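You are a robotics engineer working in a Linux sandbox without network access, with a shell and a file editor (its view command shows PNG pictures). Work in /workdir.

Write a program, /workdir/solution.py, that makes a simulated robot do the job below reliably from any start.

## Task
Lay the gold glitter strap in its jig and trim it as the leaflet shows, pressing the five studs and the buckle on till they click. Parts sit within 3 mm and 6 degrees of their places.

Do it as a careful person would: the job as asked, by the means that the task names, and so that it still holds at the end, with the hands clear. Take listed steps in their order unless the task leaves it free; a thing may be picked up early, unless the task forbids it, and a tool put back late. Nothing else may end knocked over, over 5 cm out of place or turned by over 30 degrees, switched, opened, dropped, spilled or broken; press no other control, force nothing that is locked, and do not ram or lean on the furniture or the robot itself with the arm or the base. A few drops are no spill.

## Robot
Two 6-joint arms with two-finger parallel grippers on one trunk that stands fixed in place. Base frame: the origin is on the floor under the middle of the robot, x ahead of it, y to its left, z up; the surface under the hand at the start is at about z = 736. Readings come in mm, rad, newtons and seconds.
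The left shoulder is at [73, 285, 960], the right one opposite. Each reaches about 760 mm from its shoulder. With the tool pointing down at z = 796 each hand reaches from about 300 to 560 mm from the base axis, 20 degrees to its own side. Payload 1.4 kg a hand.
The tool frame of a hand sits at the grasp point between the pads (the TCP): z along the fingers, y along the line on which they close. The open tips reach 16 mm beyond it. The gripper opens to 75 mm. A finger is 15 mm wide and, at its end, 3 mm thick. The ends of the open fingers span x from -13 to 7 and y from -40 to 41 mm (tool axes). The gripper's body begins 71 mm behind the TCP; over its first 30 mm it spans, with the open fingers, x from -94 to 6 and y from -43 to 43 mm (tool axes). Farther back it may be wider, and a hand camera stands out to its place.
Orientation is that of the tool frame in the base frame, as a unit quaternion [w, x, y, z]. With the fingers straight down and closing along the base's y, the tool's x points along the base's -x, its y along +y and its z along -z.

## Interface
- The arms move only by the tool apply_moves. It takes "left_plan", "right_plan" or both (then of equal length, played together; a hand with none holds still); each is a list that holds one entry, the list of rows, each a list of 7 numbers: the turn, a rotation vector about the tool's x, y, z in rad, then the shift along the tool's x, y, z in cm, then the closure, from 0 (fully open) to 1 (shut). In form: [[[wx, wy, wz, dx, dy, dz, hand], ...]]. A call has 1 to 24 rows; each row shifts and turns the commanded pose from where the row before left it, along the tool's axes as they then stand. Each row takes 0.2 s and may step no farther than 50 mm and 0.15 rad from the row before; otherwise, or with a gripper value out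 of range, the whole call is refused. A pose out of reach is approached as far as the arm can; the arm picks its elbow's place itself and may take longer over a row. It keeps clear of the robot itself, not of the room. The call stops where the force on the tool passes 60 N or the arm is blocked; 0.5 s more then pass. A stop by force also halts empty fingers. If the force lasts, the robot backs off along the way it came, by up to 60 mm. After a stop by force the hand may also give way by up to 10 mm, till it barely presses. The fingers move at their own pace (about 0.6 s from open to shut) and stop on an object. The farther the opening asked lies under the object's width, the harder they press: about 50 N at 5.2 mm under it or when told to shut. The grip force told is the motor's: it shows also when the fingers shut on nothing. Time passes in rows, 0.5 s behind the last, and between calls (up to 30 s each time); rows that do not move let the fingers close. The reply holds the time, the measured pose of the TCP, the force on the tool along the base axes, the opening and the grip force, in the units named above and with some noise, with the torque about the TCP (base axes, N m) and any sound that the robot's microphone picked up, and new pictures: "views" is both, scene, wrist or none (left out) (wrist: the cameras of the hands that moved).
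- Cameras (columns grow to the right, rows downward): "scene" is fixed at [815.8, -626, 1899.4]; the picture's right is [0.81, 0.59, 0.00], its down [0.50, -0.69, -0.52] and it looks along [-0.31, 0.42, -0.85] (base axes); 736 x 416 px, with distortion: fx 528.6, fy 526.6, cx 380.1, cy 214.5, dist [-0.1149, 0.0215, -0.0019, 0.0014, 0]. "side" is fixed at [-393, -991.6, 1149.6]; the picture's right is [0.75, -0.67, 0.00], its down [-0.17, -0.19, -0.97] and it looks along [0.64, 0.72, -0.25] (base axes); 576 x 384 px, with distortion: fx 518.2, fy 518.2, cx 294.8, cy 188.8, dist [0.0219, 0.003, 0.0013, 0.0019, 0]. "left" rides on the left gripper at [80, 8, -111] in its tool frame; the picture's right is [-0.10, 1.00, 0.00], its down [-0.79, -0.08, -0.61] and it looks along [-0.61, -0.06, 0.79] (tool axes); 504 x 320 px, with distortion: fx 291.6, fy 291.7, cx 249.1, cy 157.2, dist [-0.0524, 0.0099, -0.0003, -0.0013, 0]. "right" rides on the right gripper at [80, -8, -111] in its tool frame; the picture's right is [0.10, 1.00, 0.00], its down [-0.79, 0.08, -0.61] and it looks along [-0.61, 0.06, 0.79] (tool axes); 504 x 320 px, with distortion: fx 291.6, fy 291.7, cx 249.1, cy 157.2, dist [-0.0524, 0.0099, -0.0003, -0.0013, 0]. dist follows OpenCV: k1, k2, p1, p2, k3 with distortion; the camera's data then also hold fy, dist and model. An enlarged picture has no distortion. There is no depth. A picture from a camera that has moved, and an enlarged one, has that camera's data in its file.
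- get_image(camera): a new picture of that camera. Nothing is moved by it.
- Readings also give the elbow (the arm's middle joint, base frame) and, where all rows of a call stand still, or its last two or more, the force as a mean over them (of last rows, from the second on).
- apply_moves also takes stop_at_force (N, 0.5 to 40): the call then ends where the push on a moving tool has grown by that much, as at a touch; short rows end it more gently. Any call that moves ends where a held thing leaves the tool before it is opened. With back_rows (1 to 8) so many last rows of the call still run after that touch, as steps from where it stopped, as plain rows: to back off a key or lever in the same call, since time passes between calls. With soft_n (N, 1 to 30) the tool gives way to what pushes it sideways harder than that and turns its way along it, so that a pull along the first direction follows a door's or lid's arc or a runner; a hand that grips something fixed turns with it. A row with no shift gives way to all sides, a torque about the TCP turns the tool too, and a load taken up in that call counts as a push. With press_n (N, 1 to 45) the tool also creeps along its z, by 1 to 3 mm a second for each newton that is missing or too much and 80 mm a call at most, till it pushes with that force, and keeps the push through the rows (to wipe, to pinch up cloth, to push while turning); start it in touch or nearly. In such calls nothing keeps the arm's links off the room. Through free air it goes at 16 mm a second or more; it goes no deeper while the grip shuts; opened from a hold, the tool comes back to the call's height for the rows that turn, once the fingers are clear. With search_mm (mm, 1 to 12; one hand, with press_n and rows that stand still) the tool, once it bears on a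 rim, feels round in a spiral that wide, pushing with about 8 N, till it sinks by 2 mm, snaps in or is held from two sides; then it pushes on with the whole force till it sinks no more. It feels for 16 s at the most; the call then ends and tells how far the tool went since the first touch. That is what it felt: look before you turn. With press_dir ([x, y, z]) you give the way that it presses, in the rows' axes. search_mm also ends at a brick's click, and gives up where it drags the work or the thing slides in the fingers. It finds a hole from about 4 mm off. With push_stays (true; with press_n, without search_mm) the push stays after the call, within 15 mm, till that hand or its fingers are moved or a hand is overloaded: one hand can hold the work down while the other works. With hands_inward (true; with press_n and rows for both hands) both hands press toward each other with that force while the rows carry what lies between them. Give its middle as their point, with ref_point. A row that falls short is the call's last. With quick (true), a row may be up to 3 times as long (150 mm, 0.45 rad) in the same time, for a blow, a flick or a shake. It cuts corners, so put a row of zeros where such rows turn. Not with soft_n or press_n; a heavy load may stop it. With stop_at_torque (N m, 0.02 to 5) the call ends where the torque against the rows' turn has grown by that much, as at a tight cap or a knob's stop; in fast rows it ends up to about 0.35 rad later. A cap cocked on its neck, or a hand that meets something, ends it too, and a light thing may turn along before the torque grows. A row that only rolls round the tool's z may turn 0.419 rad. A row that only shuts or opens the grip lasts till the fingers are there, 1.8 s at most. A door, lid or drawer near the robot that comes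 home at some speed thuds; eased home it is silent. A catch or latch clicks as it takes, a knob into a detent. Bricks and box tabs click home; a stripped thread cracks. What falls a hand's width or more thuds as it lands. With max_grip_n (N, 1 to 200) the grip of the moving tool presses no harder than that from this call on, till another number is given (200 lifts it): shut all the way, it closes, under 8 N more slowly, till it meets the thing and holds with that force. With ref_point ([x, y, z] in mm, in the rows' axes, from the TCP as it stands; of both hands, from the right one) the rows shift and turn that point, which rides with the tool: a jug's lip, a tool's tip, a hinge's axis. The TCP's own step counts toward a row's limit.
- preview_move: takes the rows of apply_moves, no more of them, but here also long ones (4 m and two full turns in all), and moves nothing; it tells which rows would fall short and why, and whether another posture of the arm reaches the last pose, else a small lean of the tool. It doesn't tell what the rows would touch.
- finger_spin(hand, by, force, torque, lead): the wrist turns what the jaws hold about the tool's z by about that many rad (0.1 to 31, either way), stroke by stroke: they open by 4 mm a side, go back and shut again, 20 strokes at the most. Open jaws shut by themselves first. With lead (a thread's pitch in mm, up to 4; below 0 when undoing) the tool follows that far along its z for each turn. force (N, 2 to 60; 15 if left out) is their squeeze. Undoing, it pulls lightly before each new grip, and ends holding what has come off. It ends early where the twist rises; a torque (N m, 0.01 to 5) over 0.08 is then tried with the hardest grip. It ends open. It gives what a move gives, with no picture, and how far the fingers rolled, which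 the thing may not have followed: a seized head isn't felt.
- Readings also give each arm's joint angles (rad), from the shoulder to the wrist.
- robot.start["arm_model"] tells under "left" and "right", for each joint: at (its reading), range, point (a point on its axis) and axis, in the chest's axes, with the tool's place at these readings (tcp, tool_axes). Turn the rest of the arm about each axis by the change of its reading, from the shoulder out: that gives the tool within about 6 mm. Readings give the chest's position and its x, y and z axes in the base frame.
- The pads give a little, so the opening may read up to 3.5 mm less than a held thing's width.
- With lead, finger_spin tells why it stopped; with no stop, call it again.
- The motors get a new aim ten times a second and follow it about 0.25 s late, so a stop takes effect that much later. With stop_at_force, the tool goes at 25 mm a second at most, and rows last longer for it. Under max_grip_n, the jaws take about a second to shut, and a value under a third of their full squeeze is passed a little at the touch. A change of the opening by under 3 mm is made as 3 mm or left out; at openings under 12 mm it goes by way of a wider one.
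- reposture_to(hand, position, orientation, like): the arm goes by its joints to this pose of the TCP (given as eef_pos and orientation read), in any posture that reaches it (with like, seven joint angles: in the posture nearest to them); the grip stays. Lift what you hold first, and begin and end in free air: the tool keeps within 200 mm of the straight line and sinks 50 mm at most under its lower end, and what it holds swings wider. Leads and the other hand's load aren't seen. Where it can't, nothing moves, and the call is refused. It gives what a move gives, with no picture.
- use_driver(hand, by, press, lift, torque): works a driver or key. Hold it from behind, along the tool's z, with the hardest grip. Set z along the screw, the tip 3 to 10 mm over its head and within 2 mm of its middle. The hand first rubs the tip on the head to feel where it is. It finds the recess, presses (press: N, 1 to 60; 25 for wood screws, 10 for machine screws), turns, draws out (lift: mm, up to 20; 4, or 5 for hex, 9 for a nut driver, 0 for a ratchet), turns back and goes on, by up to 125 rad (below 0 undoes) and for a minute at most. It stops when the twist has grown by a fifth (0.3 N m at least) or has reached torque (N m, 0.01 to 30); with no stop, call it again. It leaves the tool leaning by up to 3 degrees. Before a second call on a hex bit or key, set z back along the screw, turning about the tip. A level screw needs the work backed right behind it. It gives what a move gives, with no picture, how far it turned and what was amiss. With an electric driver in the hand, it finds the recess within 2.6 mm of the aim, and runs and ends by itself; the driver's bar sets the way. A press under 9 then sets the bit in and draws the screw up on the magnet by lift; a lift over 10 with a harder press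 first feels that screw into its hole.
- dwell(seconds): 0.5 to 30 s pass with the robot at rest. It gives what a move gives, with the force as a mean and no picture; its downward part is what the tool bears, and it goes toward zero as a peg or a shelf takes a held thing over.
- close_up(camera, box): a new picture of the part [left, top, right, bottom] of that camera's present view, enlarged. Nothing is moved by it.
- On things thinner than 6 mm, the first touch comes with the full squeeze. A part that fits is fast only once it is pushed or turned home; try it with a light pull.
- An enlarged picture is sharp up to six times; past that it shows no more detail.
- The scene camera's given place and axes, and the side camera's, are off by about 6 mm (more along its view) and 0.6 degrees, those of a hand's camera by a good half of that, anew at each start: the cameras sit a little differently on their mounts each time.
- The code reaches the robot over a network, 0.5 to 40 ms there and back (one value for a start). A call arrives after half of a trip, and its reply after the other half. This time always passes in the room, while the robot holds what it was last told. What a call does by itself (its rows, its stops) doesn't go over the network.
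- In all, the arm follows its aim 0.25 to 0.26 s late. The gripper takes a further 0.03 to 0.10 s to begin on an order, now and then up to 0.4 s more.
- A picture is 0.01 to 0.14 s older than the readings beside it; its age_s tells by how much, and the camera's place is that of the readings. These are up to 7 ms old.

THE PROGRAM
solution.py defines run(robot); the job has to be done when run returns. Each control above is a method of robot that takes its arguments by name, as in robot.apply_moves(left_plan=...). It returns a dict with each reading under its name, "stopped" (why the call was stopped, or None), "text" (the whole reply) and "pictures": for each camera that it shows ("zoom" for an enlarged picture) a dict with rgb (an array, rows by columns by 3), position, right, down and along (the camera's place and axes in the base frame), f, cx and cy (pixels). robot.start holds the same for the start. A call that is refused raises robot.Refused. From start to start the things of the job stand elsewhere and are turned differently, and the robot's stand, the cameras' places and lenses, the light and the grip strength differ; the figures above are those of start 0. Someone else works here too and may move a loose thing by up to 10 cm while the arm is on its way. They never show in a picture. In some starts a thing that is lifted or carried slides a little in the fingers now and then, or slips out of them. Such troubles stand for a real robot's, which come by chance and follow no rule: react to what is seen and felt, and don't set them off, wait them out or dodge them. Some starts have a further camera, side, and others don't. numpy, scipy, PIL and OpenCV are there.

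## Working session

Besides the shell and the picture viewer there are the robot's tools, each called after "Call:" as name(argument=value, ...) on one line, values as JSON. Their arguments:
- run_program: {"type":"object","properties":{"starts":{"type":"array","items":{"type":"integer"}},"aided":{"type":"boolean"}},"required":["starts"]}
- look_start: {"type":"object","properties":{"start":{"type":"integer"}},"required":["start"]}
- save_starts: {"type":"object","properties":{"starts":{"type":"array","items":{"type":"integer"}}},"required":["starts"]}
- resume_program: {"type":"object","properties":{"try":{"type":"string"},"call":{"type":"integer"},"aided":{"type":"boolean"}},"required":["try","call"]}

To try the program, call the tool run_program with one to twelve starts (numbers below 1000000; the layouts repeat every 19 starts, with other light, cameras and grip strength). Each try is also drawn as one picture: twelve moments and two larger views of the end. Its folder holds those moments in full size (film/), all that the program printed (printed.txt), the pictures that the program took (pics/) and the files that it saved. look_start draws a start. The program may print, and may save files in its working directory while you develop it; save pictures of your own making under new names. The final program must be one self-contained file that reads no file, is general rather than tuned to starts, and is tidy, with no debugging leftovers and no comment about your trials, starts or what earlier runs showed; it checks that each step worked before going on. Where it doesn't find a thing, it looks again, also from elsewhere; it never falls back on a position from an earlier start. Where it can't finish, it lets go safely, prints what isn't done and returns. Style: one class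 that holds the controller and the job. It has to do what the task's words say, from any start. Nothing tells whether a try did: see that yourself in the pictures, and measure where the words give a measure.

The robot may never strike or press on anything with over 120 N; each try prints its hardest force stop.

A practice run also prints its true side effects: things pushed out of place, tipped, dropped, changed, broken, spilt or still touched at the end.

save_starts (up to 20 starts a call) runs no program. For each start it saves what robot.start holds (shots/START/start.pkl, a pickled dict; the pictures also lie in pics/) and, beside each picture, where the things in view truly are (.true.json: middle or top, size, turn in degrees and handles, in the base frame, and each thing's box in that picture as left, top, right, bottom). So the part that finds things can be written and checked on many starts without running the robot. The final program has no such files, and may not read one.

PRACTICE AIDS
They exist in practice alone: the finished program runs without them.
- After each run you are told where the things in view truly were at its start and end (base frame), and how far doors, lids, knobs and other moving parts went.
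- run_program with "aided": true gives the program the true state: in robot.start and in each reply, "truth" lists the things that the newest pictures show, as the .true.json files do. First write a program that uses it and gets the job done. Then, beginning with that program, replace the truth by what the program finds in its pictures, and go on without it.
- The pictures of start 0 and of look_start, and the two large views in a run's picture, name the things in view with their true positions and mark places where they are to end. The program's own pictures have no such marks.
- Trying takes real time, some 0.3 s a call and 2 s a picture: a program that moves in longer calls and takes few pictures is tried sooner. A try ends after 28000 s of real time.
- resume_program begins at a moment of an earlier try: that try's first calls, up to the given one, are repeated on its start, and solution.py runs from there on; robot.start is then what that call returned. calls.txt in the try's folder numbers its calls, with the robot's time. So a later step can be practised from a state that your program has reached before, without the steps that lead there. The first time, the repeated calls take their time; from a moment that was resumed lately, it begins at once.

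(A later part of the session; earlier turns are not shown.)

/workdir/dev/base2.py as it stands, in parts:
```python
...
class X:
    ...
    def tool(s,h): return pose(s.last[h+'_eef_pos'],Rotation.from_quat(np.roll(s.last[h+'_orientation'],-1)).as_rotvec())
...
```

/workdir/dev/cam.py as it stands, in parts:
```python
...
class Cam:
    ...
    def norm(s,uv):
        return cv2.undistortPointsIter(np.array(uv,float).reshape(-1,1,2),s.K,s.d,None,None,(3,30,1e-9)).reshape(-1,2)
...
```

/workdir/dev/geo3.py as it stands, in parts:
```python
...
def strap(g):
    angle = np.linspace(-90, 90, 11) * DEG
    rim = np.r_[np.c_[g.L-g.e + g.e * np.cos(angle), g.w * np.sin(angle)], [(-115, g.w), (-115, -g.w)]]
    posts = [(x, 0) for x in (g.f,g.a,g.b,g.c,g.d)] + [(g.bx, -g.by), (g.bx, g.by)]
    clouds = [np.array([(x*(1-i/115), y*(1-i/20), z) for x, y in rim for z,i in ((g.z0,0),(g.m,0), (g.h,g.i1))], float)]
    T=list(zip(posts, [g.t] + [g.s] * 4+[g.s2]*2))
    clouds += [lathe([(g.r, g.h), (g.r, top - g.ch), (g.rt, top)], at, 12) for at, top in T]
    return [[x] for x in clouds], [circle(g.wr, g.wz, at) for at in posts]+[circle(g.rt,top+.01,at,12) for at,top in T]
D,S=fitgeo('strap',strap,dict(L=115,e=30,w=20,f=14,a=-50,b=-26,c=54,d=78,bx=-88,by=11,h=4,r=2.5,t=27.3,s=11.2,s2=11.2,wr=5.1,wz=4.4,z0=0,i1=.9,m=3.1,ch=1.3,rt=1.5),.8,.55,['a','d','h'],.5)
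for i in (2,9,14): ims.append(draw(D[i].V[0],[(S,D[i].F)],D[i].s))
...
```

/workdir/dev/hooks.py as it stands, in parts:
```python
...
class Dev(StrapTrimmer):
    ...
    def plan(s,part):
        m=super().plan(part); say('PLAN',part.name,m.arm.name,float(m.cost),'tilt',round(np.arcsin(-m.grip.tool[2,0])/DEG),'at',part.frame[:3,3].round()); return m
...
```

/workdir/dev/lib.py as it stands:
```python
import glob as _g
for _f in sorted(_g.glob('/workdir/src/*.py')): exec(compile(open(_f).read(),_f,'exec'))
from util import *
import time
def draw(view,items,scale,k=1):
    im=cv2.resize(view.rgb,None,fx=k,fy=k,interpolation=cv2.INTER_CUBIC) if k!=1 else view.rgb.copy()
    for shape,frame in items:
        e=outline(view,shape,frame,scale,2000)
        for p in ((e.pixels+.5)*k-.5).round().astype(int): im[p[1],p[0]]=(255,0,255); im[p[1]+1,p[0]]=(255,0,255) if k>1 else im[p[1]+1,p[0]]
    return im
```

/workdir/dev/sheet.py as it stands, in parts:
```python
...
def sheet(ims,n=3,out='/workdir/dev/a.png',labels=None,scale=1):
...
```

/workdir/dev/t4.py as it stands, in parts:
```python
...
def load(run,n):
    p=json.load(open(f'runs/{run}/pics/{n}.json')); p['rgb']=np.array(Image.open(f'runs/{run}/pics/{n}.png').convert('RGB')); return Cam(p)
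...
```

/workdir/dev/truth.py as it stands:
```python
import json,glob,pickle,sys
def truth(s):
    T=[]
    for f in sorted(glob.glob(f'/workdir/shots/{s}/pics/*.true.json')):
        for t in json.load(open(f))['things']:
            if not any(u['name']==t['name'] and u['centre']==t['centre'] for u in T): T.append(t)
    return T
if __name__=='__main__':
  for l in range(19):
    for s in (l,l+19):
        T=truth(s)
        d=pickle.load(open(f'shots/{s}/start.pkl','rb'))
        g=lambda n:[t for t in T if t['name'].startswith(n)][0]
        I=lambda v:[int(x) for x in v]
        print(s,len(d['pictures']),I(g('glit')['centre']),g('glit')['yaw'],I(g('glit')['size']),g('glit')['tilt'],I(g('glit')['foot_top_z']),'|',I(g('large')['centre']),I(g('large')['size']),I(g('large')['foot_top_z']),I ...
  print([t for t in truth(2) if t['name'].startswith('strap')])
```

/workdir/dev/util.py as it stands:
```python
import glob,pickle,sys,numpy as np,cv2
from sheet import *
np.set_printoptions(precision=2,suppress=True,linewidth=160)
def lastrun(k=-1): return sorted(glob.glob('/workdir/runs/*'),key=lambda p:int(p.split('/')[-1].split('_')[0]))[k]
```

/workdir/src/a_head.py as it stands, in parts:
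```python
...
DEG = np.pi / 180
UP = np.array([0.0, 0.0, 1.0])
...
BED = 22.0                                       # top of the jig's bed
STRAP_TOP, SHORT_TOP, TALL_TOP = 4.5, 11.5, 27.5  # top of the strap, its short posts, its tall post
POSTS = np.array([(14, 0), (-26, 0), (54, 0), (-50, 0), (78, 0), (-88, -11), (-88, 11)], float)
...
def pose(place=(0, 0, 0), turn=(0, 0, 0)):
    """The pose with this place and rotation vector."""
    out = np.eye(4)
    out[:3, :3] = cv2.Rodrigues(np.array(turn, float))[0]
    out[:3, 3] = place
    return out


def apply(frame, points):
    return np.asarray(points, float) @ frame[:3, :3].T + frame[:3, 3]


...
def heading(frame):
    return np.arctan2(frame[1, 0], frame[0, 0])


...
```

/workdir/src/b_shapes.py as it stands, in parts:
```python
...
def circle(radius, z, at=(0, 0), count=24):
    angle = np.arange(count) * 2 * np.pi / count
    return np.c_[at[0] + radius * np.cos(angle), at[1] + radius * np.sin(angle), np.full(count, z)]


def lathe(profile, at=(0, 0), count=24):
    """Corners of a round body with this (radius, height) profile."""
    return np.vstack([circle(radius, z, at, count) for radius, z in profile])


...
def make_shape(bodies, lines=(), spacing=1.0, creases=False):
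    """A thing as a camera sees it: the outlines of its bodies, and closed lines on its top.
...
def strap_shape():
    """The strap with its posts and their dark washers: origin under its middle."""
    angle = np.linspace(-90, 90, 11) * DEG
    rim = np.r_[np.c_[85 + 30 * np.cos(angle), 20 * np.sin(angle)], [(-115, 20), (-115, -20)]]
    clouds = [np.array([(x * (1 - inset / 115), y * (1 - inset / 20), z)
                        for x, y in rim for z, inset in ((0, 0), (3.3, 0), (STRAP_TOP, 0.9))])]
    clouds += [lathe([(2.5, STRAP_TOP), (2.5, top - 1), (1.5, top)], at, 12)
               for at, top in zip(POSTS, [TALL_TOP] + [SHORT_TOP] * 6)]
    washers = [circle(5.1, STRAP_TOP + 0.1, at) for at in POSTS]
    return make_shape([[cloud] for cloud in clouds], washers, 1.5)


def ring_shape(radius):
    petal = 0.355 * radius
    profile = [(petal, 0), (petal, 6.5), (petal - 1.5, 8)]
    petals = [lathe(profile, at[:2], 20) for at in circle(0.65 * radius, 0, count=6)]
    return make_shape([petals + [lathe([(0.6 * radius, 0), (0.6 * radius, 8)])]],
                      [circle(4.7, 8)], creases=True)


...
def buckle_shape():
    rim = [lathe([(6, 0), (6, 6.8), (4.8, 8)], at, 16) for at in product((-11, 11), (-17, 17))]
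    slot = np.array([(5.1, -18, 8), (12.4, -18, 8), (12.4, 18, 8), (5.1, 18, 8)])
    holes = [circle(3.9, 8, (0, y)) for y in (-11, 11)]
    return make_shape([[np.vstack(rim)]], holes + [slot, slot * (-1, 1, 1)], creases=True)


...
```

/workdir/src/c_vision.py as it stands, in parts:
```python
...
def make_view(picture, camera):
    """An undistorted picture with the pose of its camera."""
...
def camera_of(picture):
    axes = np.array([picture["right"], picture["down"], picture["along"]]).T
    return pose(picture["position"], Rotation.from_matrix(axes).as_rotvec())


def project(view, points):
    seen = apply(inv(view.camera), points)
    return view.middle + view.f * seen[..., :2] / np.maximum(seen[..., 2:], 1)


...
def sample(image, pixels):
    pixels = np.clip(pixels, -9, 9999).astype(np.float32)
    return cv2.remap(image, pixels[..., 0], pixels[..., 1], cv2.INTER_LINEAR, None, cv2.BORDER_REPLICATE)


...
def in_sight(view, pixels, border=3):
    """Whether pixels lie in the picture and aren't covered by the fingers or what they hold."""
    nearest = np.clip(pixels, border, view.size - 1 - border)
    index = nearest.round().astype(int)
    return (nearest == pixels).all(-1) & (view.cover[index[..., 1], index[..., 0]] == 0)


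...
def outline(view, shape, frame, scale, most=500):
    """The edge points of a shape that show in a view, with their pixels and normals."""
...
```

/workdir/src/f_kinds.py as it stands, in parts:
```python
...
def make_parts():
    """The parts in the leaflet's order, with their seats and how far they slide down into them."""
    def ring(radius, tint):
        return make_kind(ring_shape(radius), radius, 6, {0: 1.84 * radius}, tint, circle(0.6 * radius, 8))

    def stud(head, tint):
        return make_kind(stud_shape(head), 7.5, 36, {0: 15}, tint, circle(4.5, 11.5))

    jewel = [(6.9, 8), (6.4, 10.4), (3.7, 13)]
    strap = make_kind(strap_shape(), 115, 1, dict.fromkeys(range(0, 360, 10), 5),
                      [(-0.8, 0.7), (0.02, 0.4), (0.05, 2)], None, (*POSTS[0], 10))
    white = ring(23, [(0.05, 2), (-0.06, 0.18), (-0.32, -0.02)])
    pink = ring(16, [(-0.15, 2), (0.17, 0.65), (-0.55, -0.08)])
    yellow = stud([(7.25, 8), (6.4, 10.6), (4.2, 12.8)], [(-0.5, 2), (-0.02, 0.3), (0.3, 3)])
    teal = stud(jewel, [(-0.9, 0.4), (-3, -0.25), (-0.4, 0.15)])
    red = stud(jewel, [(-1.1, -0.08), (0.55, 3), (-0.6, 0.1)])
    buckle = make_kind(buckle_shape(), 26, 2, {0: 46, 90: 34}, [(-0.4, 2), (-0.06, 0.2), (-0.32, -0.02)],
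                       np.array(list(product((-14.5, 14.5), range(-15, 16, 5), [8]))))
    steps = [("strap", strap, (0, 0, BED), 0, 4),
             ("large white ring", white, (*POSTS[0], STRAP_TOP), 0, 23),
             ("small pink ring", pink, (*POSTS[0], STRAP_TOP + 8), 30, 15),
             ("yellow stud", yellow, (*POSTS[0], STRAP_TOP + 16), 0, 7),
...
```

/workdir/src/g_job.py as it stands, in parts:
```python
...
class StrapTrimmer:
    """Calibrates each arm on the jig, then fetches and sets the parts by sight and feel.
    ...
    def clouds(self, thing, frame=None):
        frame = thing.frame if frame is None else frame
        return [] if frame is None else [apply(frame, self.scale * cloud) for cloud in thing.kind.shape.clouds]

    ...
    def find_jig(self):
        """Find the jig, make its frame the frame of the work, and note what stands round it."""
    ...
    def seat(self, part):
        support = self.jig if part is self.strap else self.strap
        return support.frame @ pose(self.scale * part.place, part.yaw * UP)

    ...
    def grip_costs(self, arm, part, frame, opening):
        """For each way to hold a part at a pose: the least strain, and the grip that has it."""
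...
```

```bash
cd /workdir; grep -n "circle(g.wr" dev/geo3.py | cut -c1-200; cat > dev/t20.py <<'E'
from lib import *
S=strap_shape(); v=make_view(dict(rgb=np.zeros((320,504,3),np.uint8),f=300,cx=250,cy=160),pose((0,30,200),(np.pi,0,0)))
e=outline(v,S,np.eye(4),1); print(np.unique(e.points[:,2].round(1),return_counts=True))
exec(open('dev/geo3.py').read().split('geo.make_shape=ms\n')[1].split('D,S=')[0])
g=Record(L=115,e=30,w=20,f=14,a=-50,b=-26,c=54,d=78,bx=-88,by=11,h=4,r=2.5,t=27.3,s=11.2,s2=11.2,wr=5.1,wz=4.4,z0=0,i1=.9,m=3.1,ch=1.3,rt=1.5)
S=make_shape(*strap(g),.8);e=outline(v,S,np.eye(4),1); print(np.unique(e.points[:,2].round(1),return_counts=True)); print(np.unique(S.points[S.drawn,2],return_counts=True))
E
python3 dev/t20.py
```

```text
40:    return [[x] for x in clouds], [circle(g.wr, g.wz, at) for at in posts]+[circle(g.rt,top+.01,at,12) for at,top in T]
(array([ 0. ,  2.5,  3.3,  4.5,  4.6,  5.2,  6.8,  8.2,  9.8, 10.5, 11.1, 14. , 17. , 19.9, 22.8, 25.8, 26.5]), array([ 69,   2, 104,  17,  78,   6,   8,   6,   8,  21,   2,   2,   2,   2,   2,   2,   3]))
(array([ 0. ,  0.4,  2.7,  3.1,  4. ,  4.4,  5.2,  5.3,  6. ,  6.1,  7. ,  7.5,  7.8,  8.3,  8.6,  9.5,  9.9, 10.7, 11.2, 12.2, 13. , 14.6, 15.4, 17. , 17.8,
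       19.3, 20.1, 21.7, 22.5, 24. , 24.8, 26. , 27.3]), array([ 87,   2,   2, 129,  27, 110,   1,   4,   1,   5,   3,   1,   4,   1,   5,   3,  27,   1,  24,   1,   1,   1,   1,   1,   1,   1,   1,   1,   1,   1,
         1,   4,   4]))
(array([ 4.4 , 11.21, 27.31]), array([336,  72,  12]))
```

```bash
cd /workdir; sed -i "s/wz=4.4/wz=4.08/; s/\['a','d','h'\]/['a','d','h','wz']/" dev/geo3.py; python3 dev/geo3.py | tail -1
```

```text
strap L=114.53±0.13 e=29.92±0.28 w=19.94±0.03 f=13.97±0.06 a=-50.00±0.00 b=-26.02±0.04 c=54.00±0.03 d=78.00±0.00 bx=-87.97±0.06 by=11.00±0.03 h=4.00±0.00 r=2.47±0.01 t=26.99±0.28 s=11.02±0.08 s2=11.02±0.08 wr=5.07±0.01 wz=4.08±0.00 z0=-0.16±0.13 i1=0.90±1.00 m=3.08±0.11 ch=1.51±0.11 rt=1.57±0.02 [0.61, 0.68, 0.66, 0.68, 0.71, 0.75, 0.7, 0.69, 0.63, 0.63, 0.62, 0.66, 0.62, 0.63, 0.63, 0.64, 0.65, 0.65, 0.64, 0.65, 0.67, 0.8, 0.77, 0.53, 0.74, 0.61, 0.62, 0.7, 0.61, 0.6, 0.58, 0.58, 0.67, 0.76, 0.76, 0.76, 0.78, 0.78]
```

```bash
cd /workdir; python3 - <<'E'
import re
def sub(f,a,b):
    s=open(f).read(); assert a in s,(f,a); open(f,'w').write(s.replace(a,b))
sub('src/a_head.py','= 4.5, 11.5, 27.5','= 4.0, 11.0, 27.5')
f='src/b_shapes.py'
sub(f,'((0, 0), (3.3, 0), (STRAP_TOP, 0.9))','((0, 0), (3, 0), (STRAP_TOP, 1))')
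sub(f,'85 + 30 * np.cos(angle)','84.8 + 30 * np.cos(angle)')
sub(f,'(2.5, top - 1), (1.5, top)','(2.5, top - 1.5), (1.55, top)')
sub(f,'''    washers = [circle(5.1, STRAP_TOP + 0.1, at) for at in POSTS]
    return make_shape([[cloud] for cloud in clouds], washers, 1.5)''','''    washers = [circle(5.07, STRAP_TOP + 0.08, at) for at in POSTS]
    return make_shape([[cloud] for cloud in clouds], washers + [post[-12:] for post in clouds[1:]], 1.5)''')
sub(f,'''    petal = 0.355 * radius
    profile = [(petal, 0), (petal, 6.5), (petal - 1.5, 8)]
    petals = [lathe(profile, at[:2], 20) for at in circle(0.65 * radius, 0, count=6)]''','''    petal = 0.362 * radius
    profile = [(petal - 1.6, 0), (petal, 1.5), (petal, 6.3), (petal - 1.6, 8)]
    petals = [lathe(profile, at[:2], 20) for at in circle(radius - petal, 0, count=6)]''')
sub(f,'[(6, 0), (6, 6.8), (4.8, 8)]','[(5, 0), (6, 1), (6, 6.95), (5, 8)]')
sub(f,'[(5.1, -18, 8), (12.4, -18, 8), (12.4, 18, 8), (5.1, 18, 8)]','[(4.5, -18, 8), (13, -18, 8), (13, 18, 8), (4.5, 18, 8)]')
sub(f,'circle(3.9, 8, (0, y))','circle(4, 8, (0, y))')
f='src/f_kinds.py'
sub(f,'jewel = [(6.9, 8), (6.4, 10.4), (3.7, 13)]','jewel = [(7, 8), (6.47, 10.45), (3.94, 13)]\n    bead = [(7.2 * np.cos(angle), 8 + 5 * np.sin(angle)) for angle in np.linspace(0, 1.4, 6)]')
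sub(f,'stud([(7.25, 8), (6.4, 10.6), (4.2, 12.8)],','stud(bead,')
E
cat dev/t16.py
```

```text
from lib import *
from truth import truth
parts=make_parts(); ims=[];G=[]; LS=leaflet_shape(); RS=rest_shape(); J=jig_shape()
for s in map(int,sys.argv[1:]):
    P,_=pickle.load(open(glob.glob(f'runs/01[12]_start{s}/log.pkl')[0],'rb')); T=truth(s); t0=time.time()
    V=[make_view(p,raised(camera_of(p),-739)) for p in P]
    plan=plan_view(V,(150,-450),(750,500),1.5); F=spot_jig(plan,.002); f=max(F,key=lambda f:f.quality)
    c=plan.camera[:3,3]; sc=T[0]['size'][0]/230; F0=pose(c+(f.frame[:3,3]-c)*sc,heading(f.frame)*UP)
    for v in V: v.camera=inv(F0)@v.camera
    plan=plan_view(V,(-460,-220),(420,400),2.5)
    lf,ls=max([(locate([plan],LS,level_poses([(0,145,0)],range(-12,13,2)),k,170,(50,50,.5,.005,.002,.1),3),k) for k in (.94,.98,1.02,1.06)],key=lambda e:e[0].quality)
    rs=locate([plan],RS,[pose((-246,-10,0))],1,30,(50,50,.5,.002,.002,.02),2.5)
    plan=plan_view(V,(-460,-220),(420,300),PLAN_PIXEL); cover(plan,[apply(lf.frame,ls*c) for c in LS.clouds],3)
    print(s,len(F),f'{f.quality:.2f} leaf {lf.quality:.2f}',ls,f'rest {rs.quality:.2f}',rs.frame[:2,3].round(),end=' ')
    items=[(RS,rs.frame)]
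    for p in [parts[i] for i in (0,1,2,3,4,6,8)]:
        if p.name=='strap':
            g=has_tint(tints(plan), p.kind) * (plan.cover == 0) * np.minimum(roughness(plan, 1), 0.02); g=cv2.GaussianBlur(g,(0,0),10); G.append((g/g.max()*255)[::4,::4])
        if p.name.startswith('large'): cover(plan,[sc*c for c in J.clouds]+[apply(rs.frame,c) for c in RS.clouds]+[apply(items[1][1],sc*c) for c in parts[0].kind.shape.clouds],1)
        F=sorted((spot_strap if p.name=='strap' else spot_small)(plan,p.kind,sc),key=lambda f:-f.quality); n=2 if 'first' in p.name else 1
        print('|',*[f'{f.quality:.2f}'[1:] for f in F[:n+1]],end=' '); items+=[(p.kind.shape,f.frame) for f in F[:n]]
        if p.name=='strap' and F: print('yaw',round((heading(F0@F[0].frame)/DEG-T[0]['yaw']+180)%360-180),'lean',round(lean(F[0].frame)/DEG),T[0]['tilt'],end=' ')
        else:
            for f in F[:n]:
                t=min(T,key=lambda t:norm((F0@f.frame)[:2,3]-t['centre'][:2])); key=[w for w in ('large','small','yellow','teal','red','buckle') if w in p.name][0]
                if key not in t['name'] or norm((F0@f.frame)[:2,3]-t['centre'][:2])>40: print('X',end='')
    print(round(time.time()-t0))
    plan.cover[:]=0; plan.rgb=draw(plan,[(LS,lf.frame)],ls); im=draw(plan,items,sc); m=cv2.dilate((im==(255,0,255)).all(2).astype(np.uint8),np.ones((3,3)))>0; im[m]=(255,0,255)
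    ims.append(cv2.resize(im,None,fx=.6,fy=.6,interpolation=cv2.INTER_AREA))
sheet(ims,2); sheet(G,5,'dev/b.png')
```

```bash
cd /workdir; cat > dev/worlds.py <<'E'
from lib import *
from truth import truth
class Fake:
    def __init__(s,l): s.start=pickle.load(open(f'shots/{l}/start.pkl','rb'))
W={}; ims=[]
for l in range(19):
    P,_=pickle.load(open(glob.glob(f'runs/01[12]_start{l}/log.pkl')[0],'rb')); T=truth(l)
    j=StrapTrimmer(Fake(l)); j.send=lambda *a:0; V=[make_view(p,j.scene_base@camera_of(p)) for p in P]; j.overview=lambda n:V
    j.find_jig(); sc=T[0]['size'][0]/230
    key=lambda p:[w for w in ('large','small','yellow','teal','red','buckle') if w in p.name][0]
    d=[];used=[]
    for p in j.parts[1:]:
        if p.frame is None: continue
        t=min([t for t in T if key(p) in t['name']],key=lambda t:norm(apply(j.scene_base,t['centre'])-p.frame[:3,3])); e=p.frame[:3,3]-apply(j.scene_base,[*t['centre'][:2],t['foot_top_z'][0]])
        if norm(e)<45: d.append(e); used.append(t)
        else: p.frame=None
    base=pose(np.median(d,0))@j.scene_base; miss=[]
    for p in j.parts[1:]:
        if p.frame is None:
            t=[t for t in T if key(p) in t['name'] and t not in used]; miss.append(p.name)
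            if t: t=t[0]; used.append(t); p.frame=base@pose([*t['centre'][:2],t['foot_top_z'][0]],t['yaw']*DEG*UP)
    W[l]=dict(base=base,scale=sc,leaflet=j.leaflet,rest=j.rest,frames=[p.frame for p in j.parts]); print(l,round(j.scale,3),round(sc,3),miss)
    b=j.leaflet[0][:8]; o,u,w=b[0],b[4]-b[0],b[1]-b[0]
    g=o+np.linspace(.5,1,300)[None,:,None]*u+np.linspace(.36,0,150)[:,None,None]*w
    im=np.zeros((150,300,3),np.uint8)
    for v in V: px=project(v,g); m=in_sight(v,px,1); im[m]=sample(v.rgb,px)[m]
    ims.append(im)
pickle.dump(W,open('dev/worlds.pkl','wb')); sheet(ims,5)
E
time python3 dev/worlds.py
```

```text
0 1.061 1.057 []
1 1.073 1.026 ['first teal stud', 'second teal stud', 'first red stud']
2 1.014 0.983 []
3 0.945 0.943 []
4 1.031 1.03 []
5 1.019 1.026 []
6 0.997 1.0 []
7 0.977 0.948 []
8 1.003 0.987 ['second teal stud', 'second red stud']
9 0.996 0.974 []
10 1.049 1.026 ['buckle']
11 1.015 1.0 []
12 0.958 0.943 []
13 0.94 0.926 []
14 0.923 0.926 []
15 1.077 1.078 ['yellow stud']
16 0.918 0.926 []
17 1.023 1.004 []
18 0.985 0.983 []
real	1m43.929s
user	2m56.896s
sys	0m2.357s
```

View /workdir/dev/a.png

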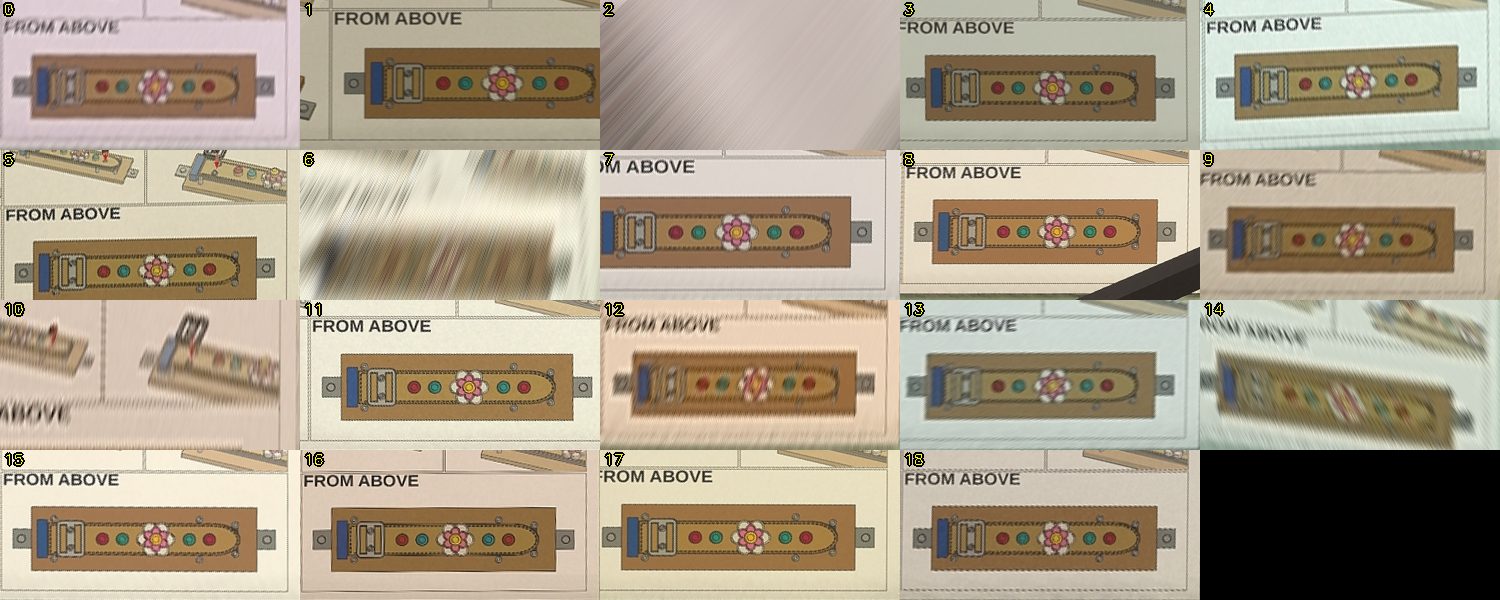

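```bash
cd /workdir
cat > dev/plans.py <<'E'
from lib import *
W=pickle.load(open('dev/worlds.pkl','rb'))
class Fake:
    def __init__(s,l): s.start=pickle.load(open(f'shots/{l}/start.pkl','rb'))
def world(l):
    j=StrapTrimmer(Fake(l)); w=W[l]; j.scene_base=w['base']; j.scale=w['scale']; j.leaflet=w['leaflet']; j.rest=w['rest']
    for a in j.arms: a.base=w['base']
    for p,f in zip(j.parts,w['frames']): p.frame=f
    return j
if __name__=='__main__':
  for l in range(19):
    j=world(l); print(l,inv(j.scene_base)[:2,3].round().astype(int),end=' ')
    for p in j.parts:
        if p.frame is not None:
            m=j.plan(p); print(f'{m.arm.name[0]}{m.cost:.1f}/{np.arcsin(-m.grip.tool[2,0])/DEG:.0f}',end=' ')
        p.frame=j.seat(p); p.seated=True
    print()
E
time python3 dev/plans.py
```

```text
0 [504 -70] l4.4/30 r1.6/-20 r0.0/-0 r0.0/-0 r0.9/-10 r0.0/-0 r1.9/20 r0.0/-0 r4.2/30 
1 [517 214] l0.1/-0 l2.3/20 l4.2/30 l0.0/-0 l0.0/-0 l7.4/40 l2.9/-20 l5.9/30 l0.5/10 
2 [502  91] l0.9/10 l0.5/-10 r4.4/30 r7.3/40 r7.5/40 l0.5/-0 l0.0/-0 l1.2/-10 l8.0/40 
3 [ 486 -130] linf/-0 r0.0/-0 r0.0/-0 r0.0/-0 r0.0/-0 r0.9/10 r0.0/-0 r0.0/-0 r1.0/10 
4 [446  27] l0.0/-0 r0.0/-0 r0.2/-10 r0.1/-0 r1.4/-20 r0.0/-0 r2.0/-20 r1.7/-20 r4.8/30 
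5 [504 -69] r0.2/-10 r0.2/-10 r0.1/-0 r0.1/-0 r0.4/-0 r0.0/-0 r1.0/-10 r0.0/-0 l1.9/20 
6 [ 476 -109] l10.6/40 r4.5/30 r0.0/-0 r0.0/-0 r0.2/-0 r0.0/-0 r0.1/-0 r0.0/-0 r1.9/20 
7 [462  49] l0.0/-0 r3.9/20 r0.8/-10 l0.0/-0 l0.0/-0 r0.0/-0 r4.3/30 r0.0/-0 r8.1/40 
8 [361 -22] l0.0/-0 r0.3/-10 r0.0/-0 l0.0/-0 r0.1/-0 r0.0/-0 r0.0/-0 r0.0/-0 r0.5/10 
9 [447 200] l0.0/-0 l0.1/-0 r7.5/40 l0.0/-0 l1.7/-20 l0.0/-0 l7.7/40 l4.2/30 l0.0/-0 
10 [380  37] l0.0/-0 l0.0/-0 r0.0/-0 r0.0/-0 r0.0/-0 r0.0/-0 r0.7/-0 r0.0/-0 l0.0/-0 
11 [387 -20] l0.5/-10 l0.0/-0 r0.0/-0 r0.0/-0 r0.0/-0 r0.2/-0 r0.0/-0 r0.0/-0 r0.8/10 
12 [489  92] l0.1/-0 l4.2/30 r4.3/30 r4.2/30 l0.0/-0 l1.2/-0 l0.0/-0 l3.9/20 l0.1/-0 
13 [393 -39] l0.1/-0 r0.8/10 r0.0/-0 l0.0/-0 r0.0/-0 r0.0/-0 r0.0/-0 r0.0/-0 r0.5/10 
14 [508   6] l2.0/20 r0.9/-20 r1.9/20 r1.4/-20 r4.2/30 r0.2/-0 r4.2/30 r3.0/-20 l1.9/20 
15 [401  94] l0.7/10 r0.7/-10 r0.4/-10 l0.0/-0 r0.6/-10 r0.2/-10 r1.3/-10 r2.3/-20 l0.0/-0 
16 [474 -86] linf/-0 r0.0/-0 r0.0/-0 r0.0/-0 r0.0/-0 r4.2/10 r1.1/-10 r0.1/-0 r1.8/10 
17 [476  96] l0.4/10 r4.2/30 l0.3/-0 r6.1/30 l0.0/-0 r1.1/-20 l3.5/-20 r0.5/-10 linf/-0 
18 [398  35] l0.0/-0 r1.9/20 r0.0/-0 r0.0/-0 l0.0/-0 r0.0/-0 l0.0/-0 r0.0/-0 l0.0/-0 
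real	1m22.458s
user	1m21.985s
sys	0m0.198s
```

```bash
cd /workdir; cat > dev/t21.py <<'E'
from plans import *
for l,I in ((0,[0,8]),(1,[5,7]),(2,[3,8]),(3,[0]),(6,[0]),(14,[0,3,4,6,8]),(16,[0,5]),(17,[8,3]),(5,[8]),(7,[8])):
    j=world(l)
    for i,p in enumerate(j.parts):
        if i in I:
            print(l,p.name,p.frame[:2,3].round(),'yaw',round(heading(p.frame)/DEG),'base',apply(inv(j.scene_base)@p.frame,p.kind.grip_at)[:2].round(),end=' ')
            for tag,f,o in (('pick',p.frame,14),('put',j.seat(p),5)):
                for a in j.arms:
                    c,g=j.grip_costs(a,p,f,o); print(tag,f'{a.name[0]}{c.min():.1f}/{np.arcsin(-g[c.argmin()].tool[2,0])/DEG:.0f}',end=' ')
            print()
        p.frame=j.seat(p); p.seated=True
E
python3 dev/t21.py
```

```text
0 strap [-227.  -79.] yaw 47 base [466. 155.] pick l0.0/-0 pick r3.7/30 put l2.2/30 put r0.0/-0 
0 buckle [ 45. -79.] yaw 44 base [ 419. -103.] pick l1.0/20 pick r0.0/-0 put l0.4/-20 put r2.2/30 
1 second teal stud [213. 120.] yaw -110 base [601. -16.] pick l3.7/40 pick r3.6/40 put l0.0/-0 put r4.8/40 
1 second red stud [102. 131.] yaw -1 base [630.  92.] pick l3.8/30 pick rinf/-0 put l0.0/-0 put r3.8/40 
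2 yellow stud [248. 176.] yaw 0 base [ 665. -166.] pick linf/-0 pick r3.7/40 put l0.0/-0 put r2.2/30 
2 buckle [237.  -8.] yaw 22 base [ 482. -145.] pick l3.7/40 pick r0.0/-0 put l0.0/-0 put rinf/-0 
3 strap [-268.  -54.] yaw 160 base [468. 155.] pick l0.0/10 pick r3.6/40 put l3.6/40 put r0.0/-0 
6 strap [-326.   36.] yaw 170 base [569. 220.] pick l0.1/-10 pick rinf/-0 put l2.5/30 put r0.0/-0 
14 strap [-330.  -44.] yaw 126 base [517. 345.] pick l0.0/-0 pick rinf/-0 put l0.6/-20 put r0.5/-20 
14 yellow stud [97. 58.] yaw -1 base [554. -97.] pick l3.9/40 pick r0.8/-20 put l0.7/-20 put r0.6/-20 
14 first teal stud [95. 93.] yaw 0 base [ 589. -100.] pick linf/-0 pick r2.1/30 put l0.4/-20 put r2.1/30 
14 first red stud [189. 102.] yaw 0 base [ 586. -194.] pick linf/-0 pick r0.4/-20 put l0.2/-10 put r2.1/30 
14 buckle [ 183. -144.] yaw 40 base [ 343. -158.] pick l0.9/20 pick r0.0/-0 put l0.1/-0 put r4.1/40 
16 strap [-232.   54.] yaw -168 base [540. 157.] pick l0.0/-0 pick rinf/-0 put l2.1/30 put r0.0/-0 
16 second teal stud [ 91. -45.] yaw 0 base [ 424. -174.] pick l7.0/40 pick r2.9/10 put l3.1/30 put r0.0/-0 
17 yellow stud [218. 168.] yaw -1 base [ 643. -123.] pick linf/-0 pick r3.6/40 put l0.0/-0 put r2.1/30 
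17 buckle [170. 138.] yaw 167 base [613. -76.] pick linf/-0 pick r7.6/40 put l0.0/-0 put rinf/-0 
5 buckle [ -60. -102.] yaw 71 base [397. -17.] pick l0.0/-0 pick r0.0/-0 put l0.9/20 put r1.5/20 
7 buckle [317. -33.] yaw 85 base [ 401. -264.] pick linf/-0 pick r0.0/-0 put l0.0/-0 put r3.7/40 
```

```bash
cd /workdir && wc -l src/*.py dev/*.py && cat src/a_head.py
```

```text
    85 src/a_head.py
   163 src/b_shapes.py
   170 src/c_vision.py
    92 src/d_find.py
    46 src/e_arm.py
    59 src/f_kinds.py
   473 src/g_job.py
    35 dev/base1.py
    30 dev/base2.py
    17 dev/cam.py
    26 dev/e1.py
    30 dev/e2.py
    21 dev/e3.py
    30 dev/e4.py
    19 dev/e5.py
    11 dev/e6.py
    20 dev/exp.py
    80 dev/geo.py
    32 dev/geo2.py
    43 dev/geo3.py
    46 dev/hooks.py
    28 dev/kin.py
    10 dev/lib.py
    16 dev/mosaic.py
    17 dev/plans.py
    40 dev/replay.py
    13 dev/sheet.py
    16 dev/state.py
    10 dev/t1.py
     7 dev/t10.py
    23 dev/t11.py
    33 dev/t12.py
     7 dev/t13.py
    22 dev/t14.py
    18 dev/t15.py
    30 dev/t16.py
    17 dev/t17.py
    10 dev/t18.py
    11 dev/t19.py
    16 dev/t2.py
     6 dev/t20.py
    11 dev/t21.py
     6 dev/t3.py
    15 dev/t4.py
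    16 dev/t5.py
    39 dev/t6.py
    15 dev/t7.py
    22 dev/t8.py
    27 dev/t9.py
    16 dev/truth.py
     4 dev/util.py
    28 dev/worlds.py
    27 dev/wrap.py
  2104 total
"""Lay the glitter strap in its jig and trim it as the leaflet shows.

Lengths are in mm, angles in rad, forces in N. A pose is a 4 x 4 matrix in the base frame.
"""
from itertools import product
from types import SimpleNamespace as Record

import cv2
import numpy as np
from numpy.linalg import inv, norm
from scipy import ndimage
from scipy.optimize import least_squares
from scipy.spatial import ConvexHull
from scipy.spatial.transform import Rotation

DEG = np.pi / 180
UP = np.array([0.0, 0.0, 1.0])
PLAN_PIXEL = 0.7                                 # size of a pixel in a plan of the table

# The work at its nominal size; one measured factor scales all of it.
BED = 22.0                                       # top of the jig's bed
STRAP_TOP, SHORT_TOP, TALL_TOP = 4.0, 11.0, 27.5  # top of the strap, its short posts, its tall post
POSTS = np.array([(14, 0), (-26, 0), (54, 0), (-50, 0), (78, 0), (-88, -11), (-88, 11)], float)

# The robot. Joints: swing, shoulder, elbow, wrist pitch, wrist sway, roll.
JOINT_LOW = np.array([-1.6, -1.4, 0.5, -1.4, -1.0, -1.98])
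JOINT_HIGH = np.array([1.6, 1.8, 2.85, 1.48, 1.0, 1.98])
JOINT_EASE = np.array([0.1, 0.1, 0.5, 0.15, 0.6, 0.2])  # nearer than this to a limit, a joint works worse
JOINT_STIFFNESS = np.array([80e3, 80e3, 80e3, 10e3, 10e3, 10e3])  # N mm per rad
UPPER_ARM, FOREARM, FOREARM_RISE = 264.0, np.hypot(245, 60), np.arctan2(60, 245)
WRIST_DROP, WRIST_IN_TOOL = 74.0, np.array([-44.0, 0.0, -166.3])
FINGERS_DOWN = np.diag([-1.0, 1.0, -1.0])
FINGER_FRONT = 7.0
OPEN = 75.0
BETWEEN_TIPS = np.array([0.0, 0.0, 10.0])
TUCKED = np.array([(0, 0.3, 1.6, 1.0, 0, 0), (0, -0.15, 2.1, 1.2, 0, 0)])  # the arm drawn up, and drawn in
LIFT = 45.0                                      # height from which the hand comes down on a thing
TABLE = 739.0                                    # rough height of the table, till it is measured
TABLE_TOP = (-460, -220), (420, 300)             # the part of it that is searched, in the jig's frame
FINGER = ((16, -8, 2.8), (-5, -23, 6.5), (-58, -94, 31), (-72, -94, 31))  # z, back, thickness


# ---------------------------------------------------------------- poses

def pose(place=(0, 0, 0), turn=(0, 0, 0)):
    """The pose with this place and rotation vector."""
    out = np.eye(4)
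    out[:3, :3] = cv2.Rodrigues(np.array(turn, float))[0]
    out[:3, 3] = place
    return out


def apply(frame, points):
    return np.asarray(points, float) @ frame[:3, :3].T + frame[:3, 3]


def nudged(frame, twist):
    """The pose shifted by twist[:3] and turned about its own place by twist[3:]."""
    out = pose(frame[:3, 3] + twist[:3], twist[3:6])
    out[:3, :3] = out[:3, :3] @ frame[:3, :3]
    return out


def twist_between(first, second):
    """The twist that nudges the first pose into the second."""
    turn = Rotation.from_matrix(second[:3, :3] @ first[:3, :3].T).as_rotvec()
    return np.r_[second[:3, 3] - first[:3, 3], turn]


def raised(frame, height):
    return pose(height * UP) @ frame


def heading(frame):
    return np.arctan2(frame[1, 0], frame[0, 0])


def lean(frame):
    return np.arccos(np.clip(frame[2, 2], -1, 1))


def unit(vectors):
    return vectors / np.maximum(norm(vectors, axis=-1, keepdims=True), 1e-12)
```

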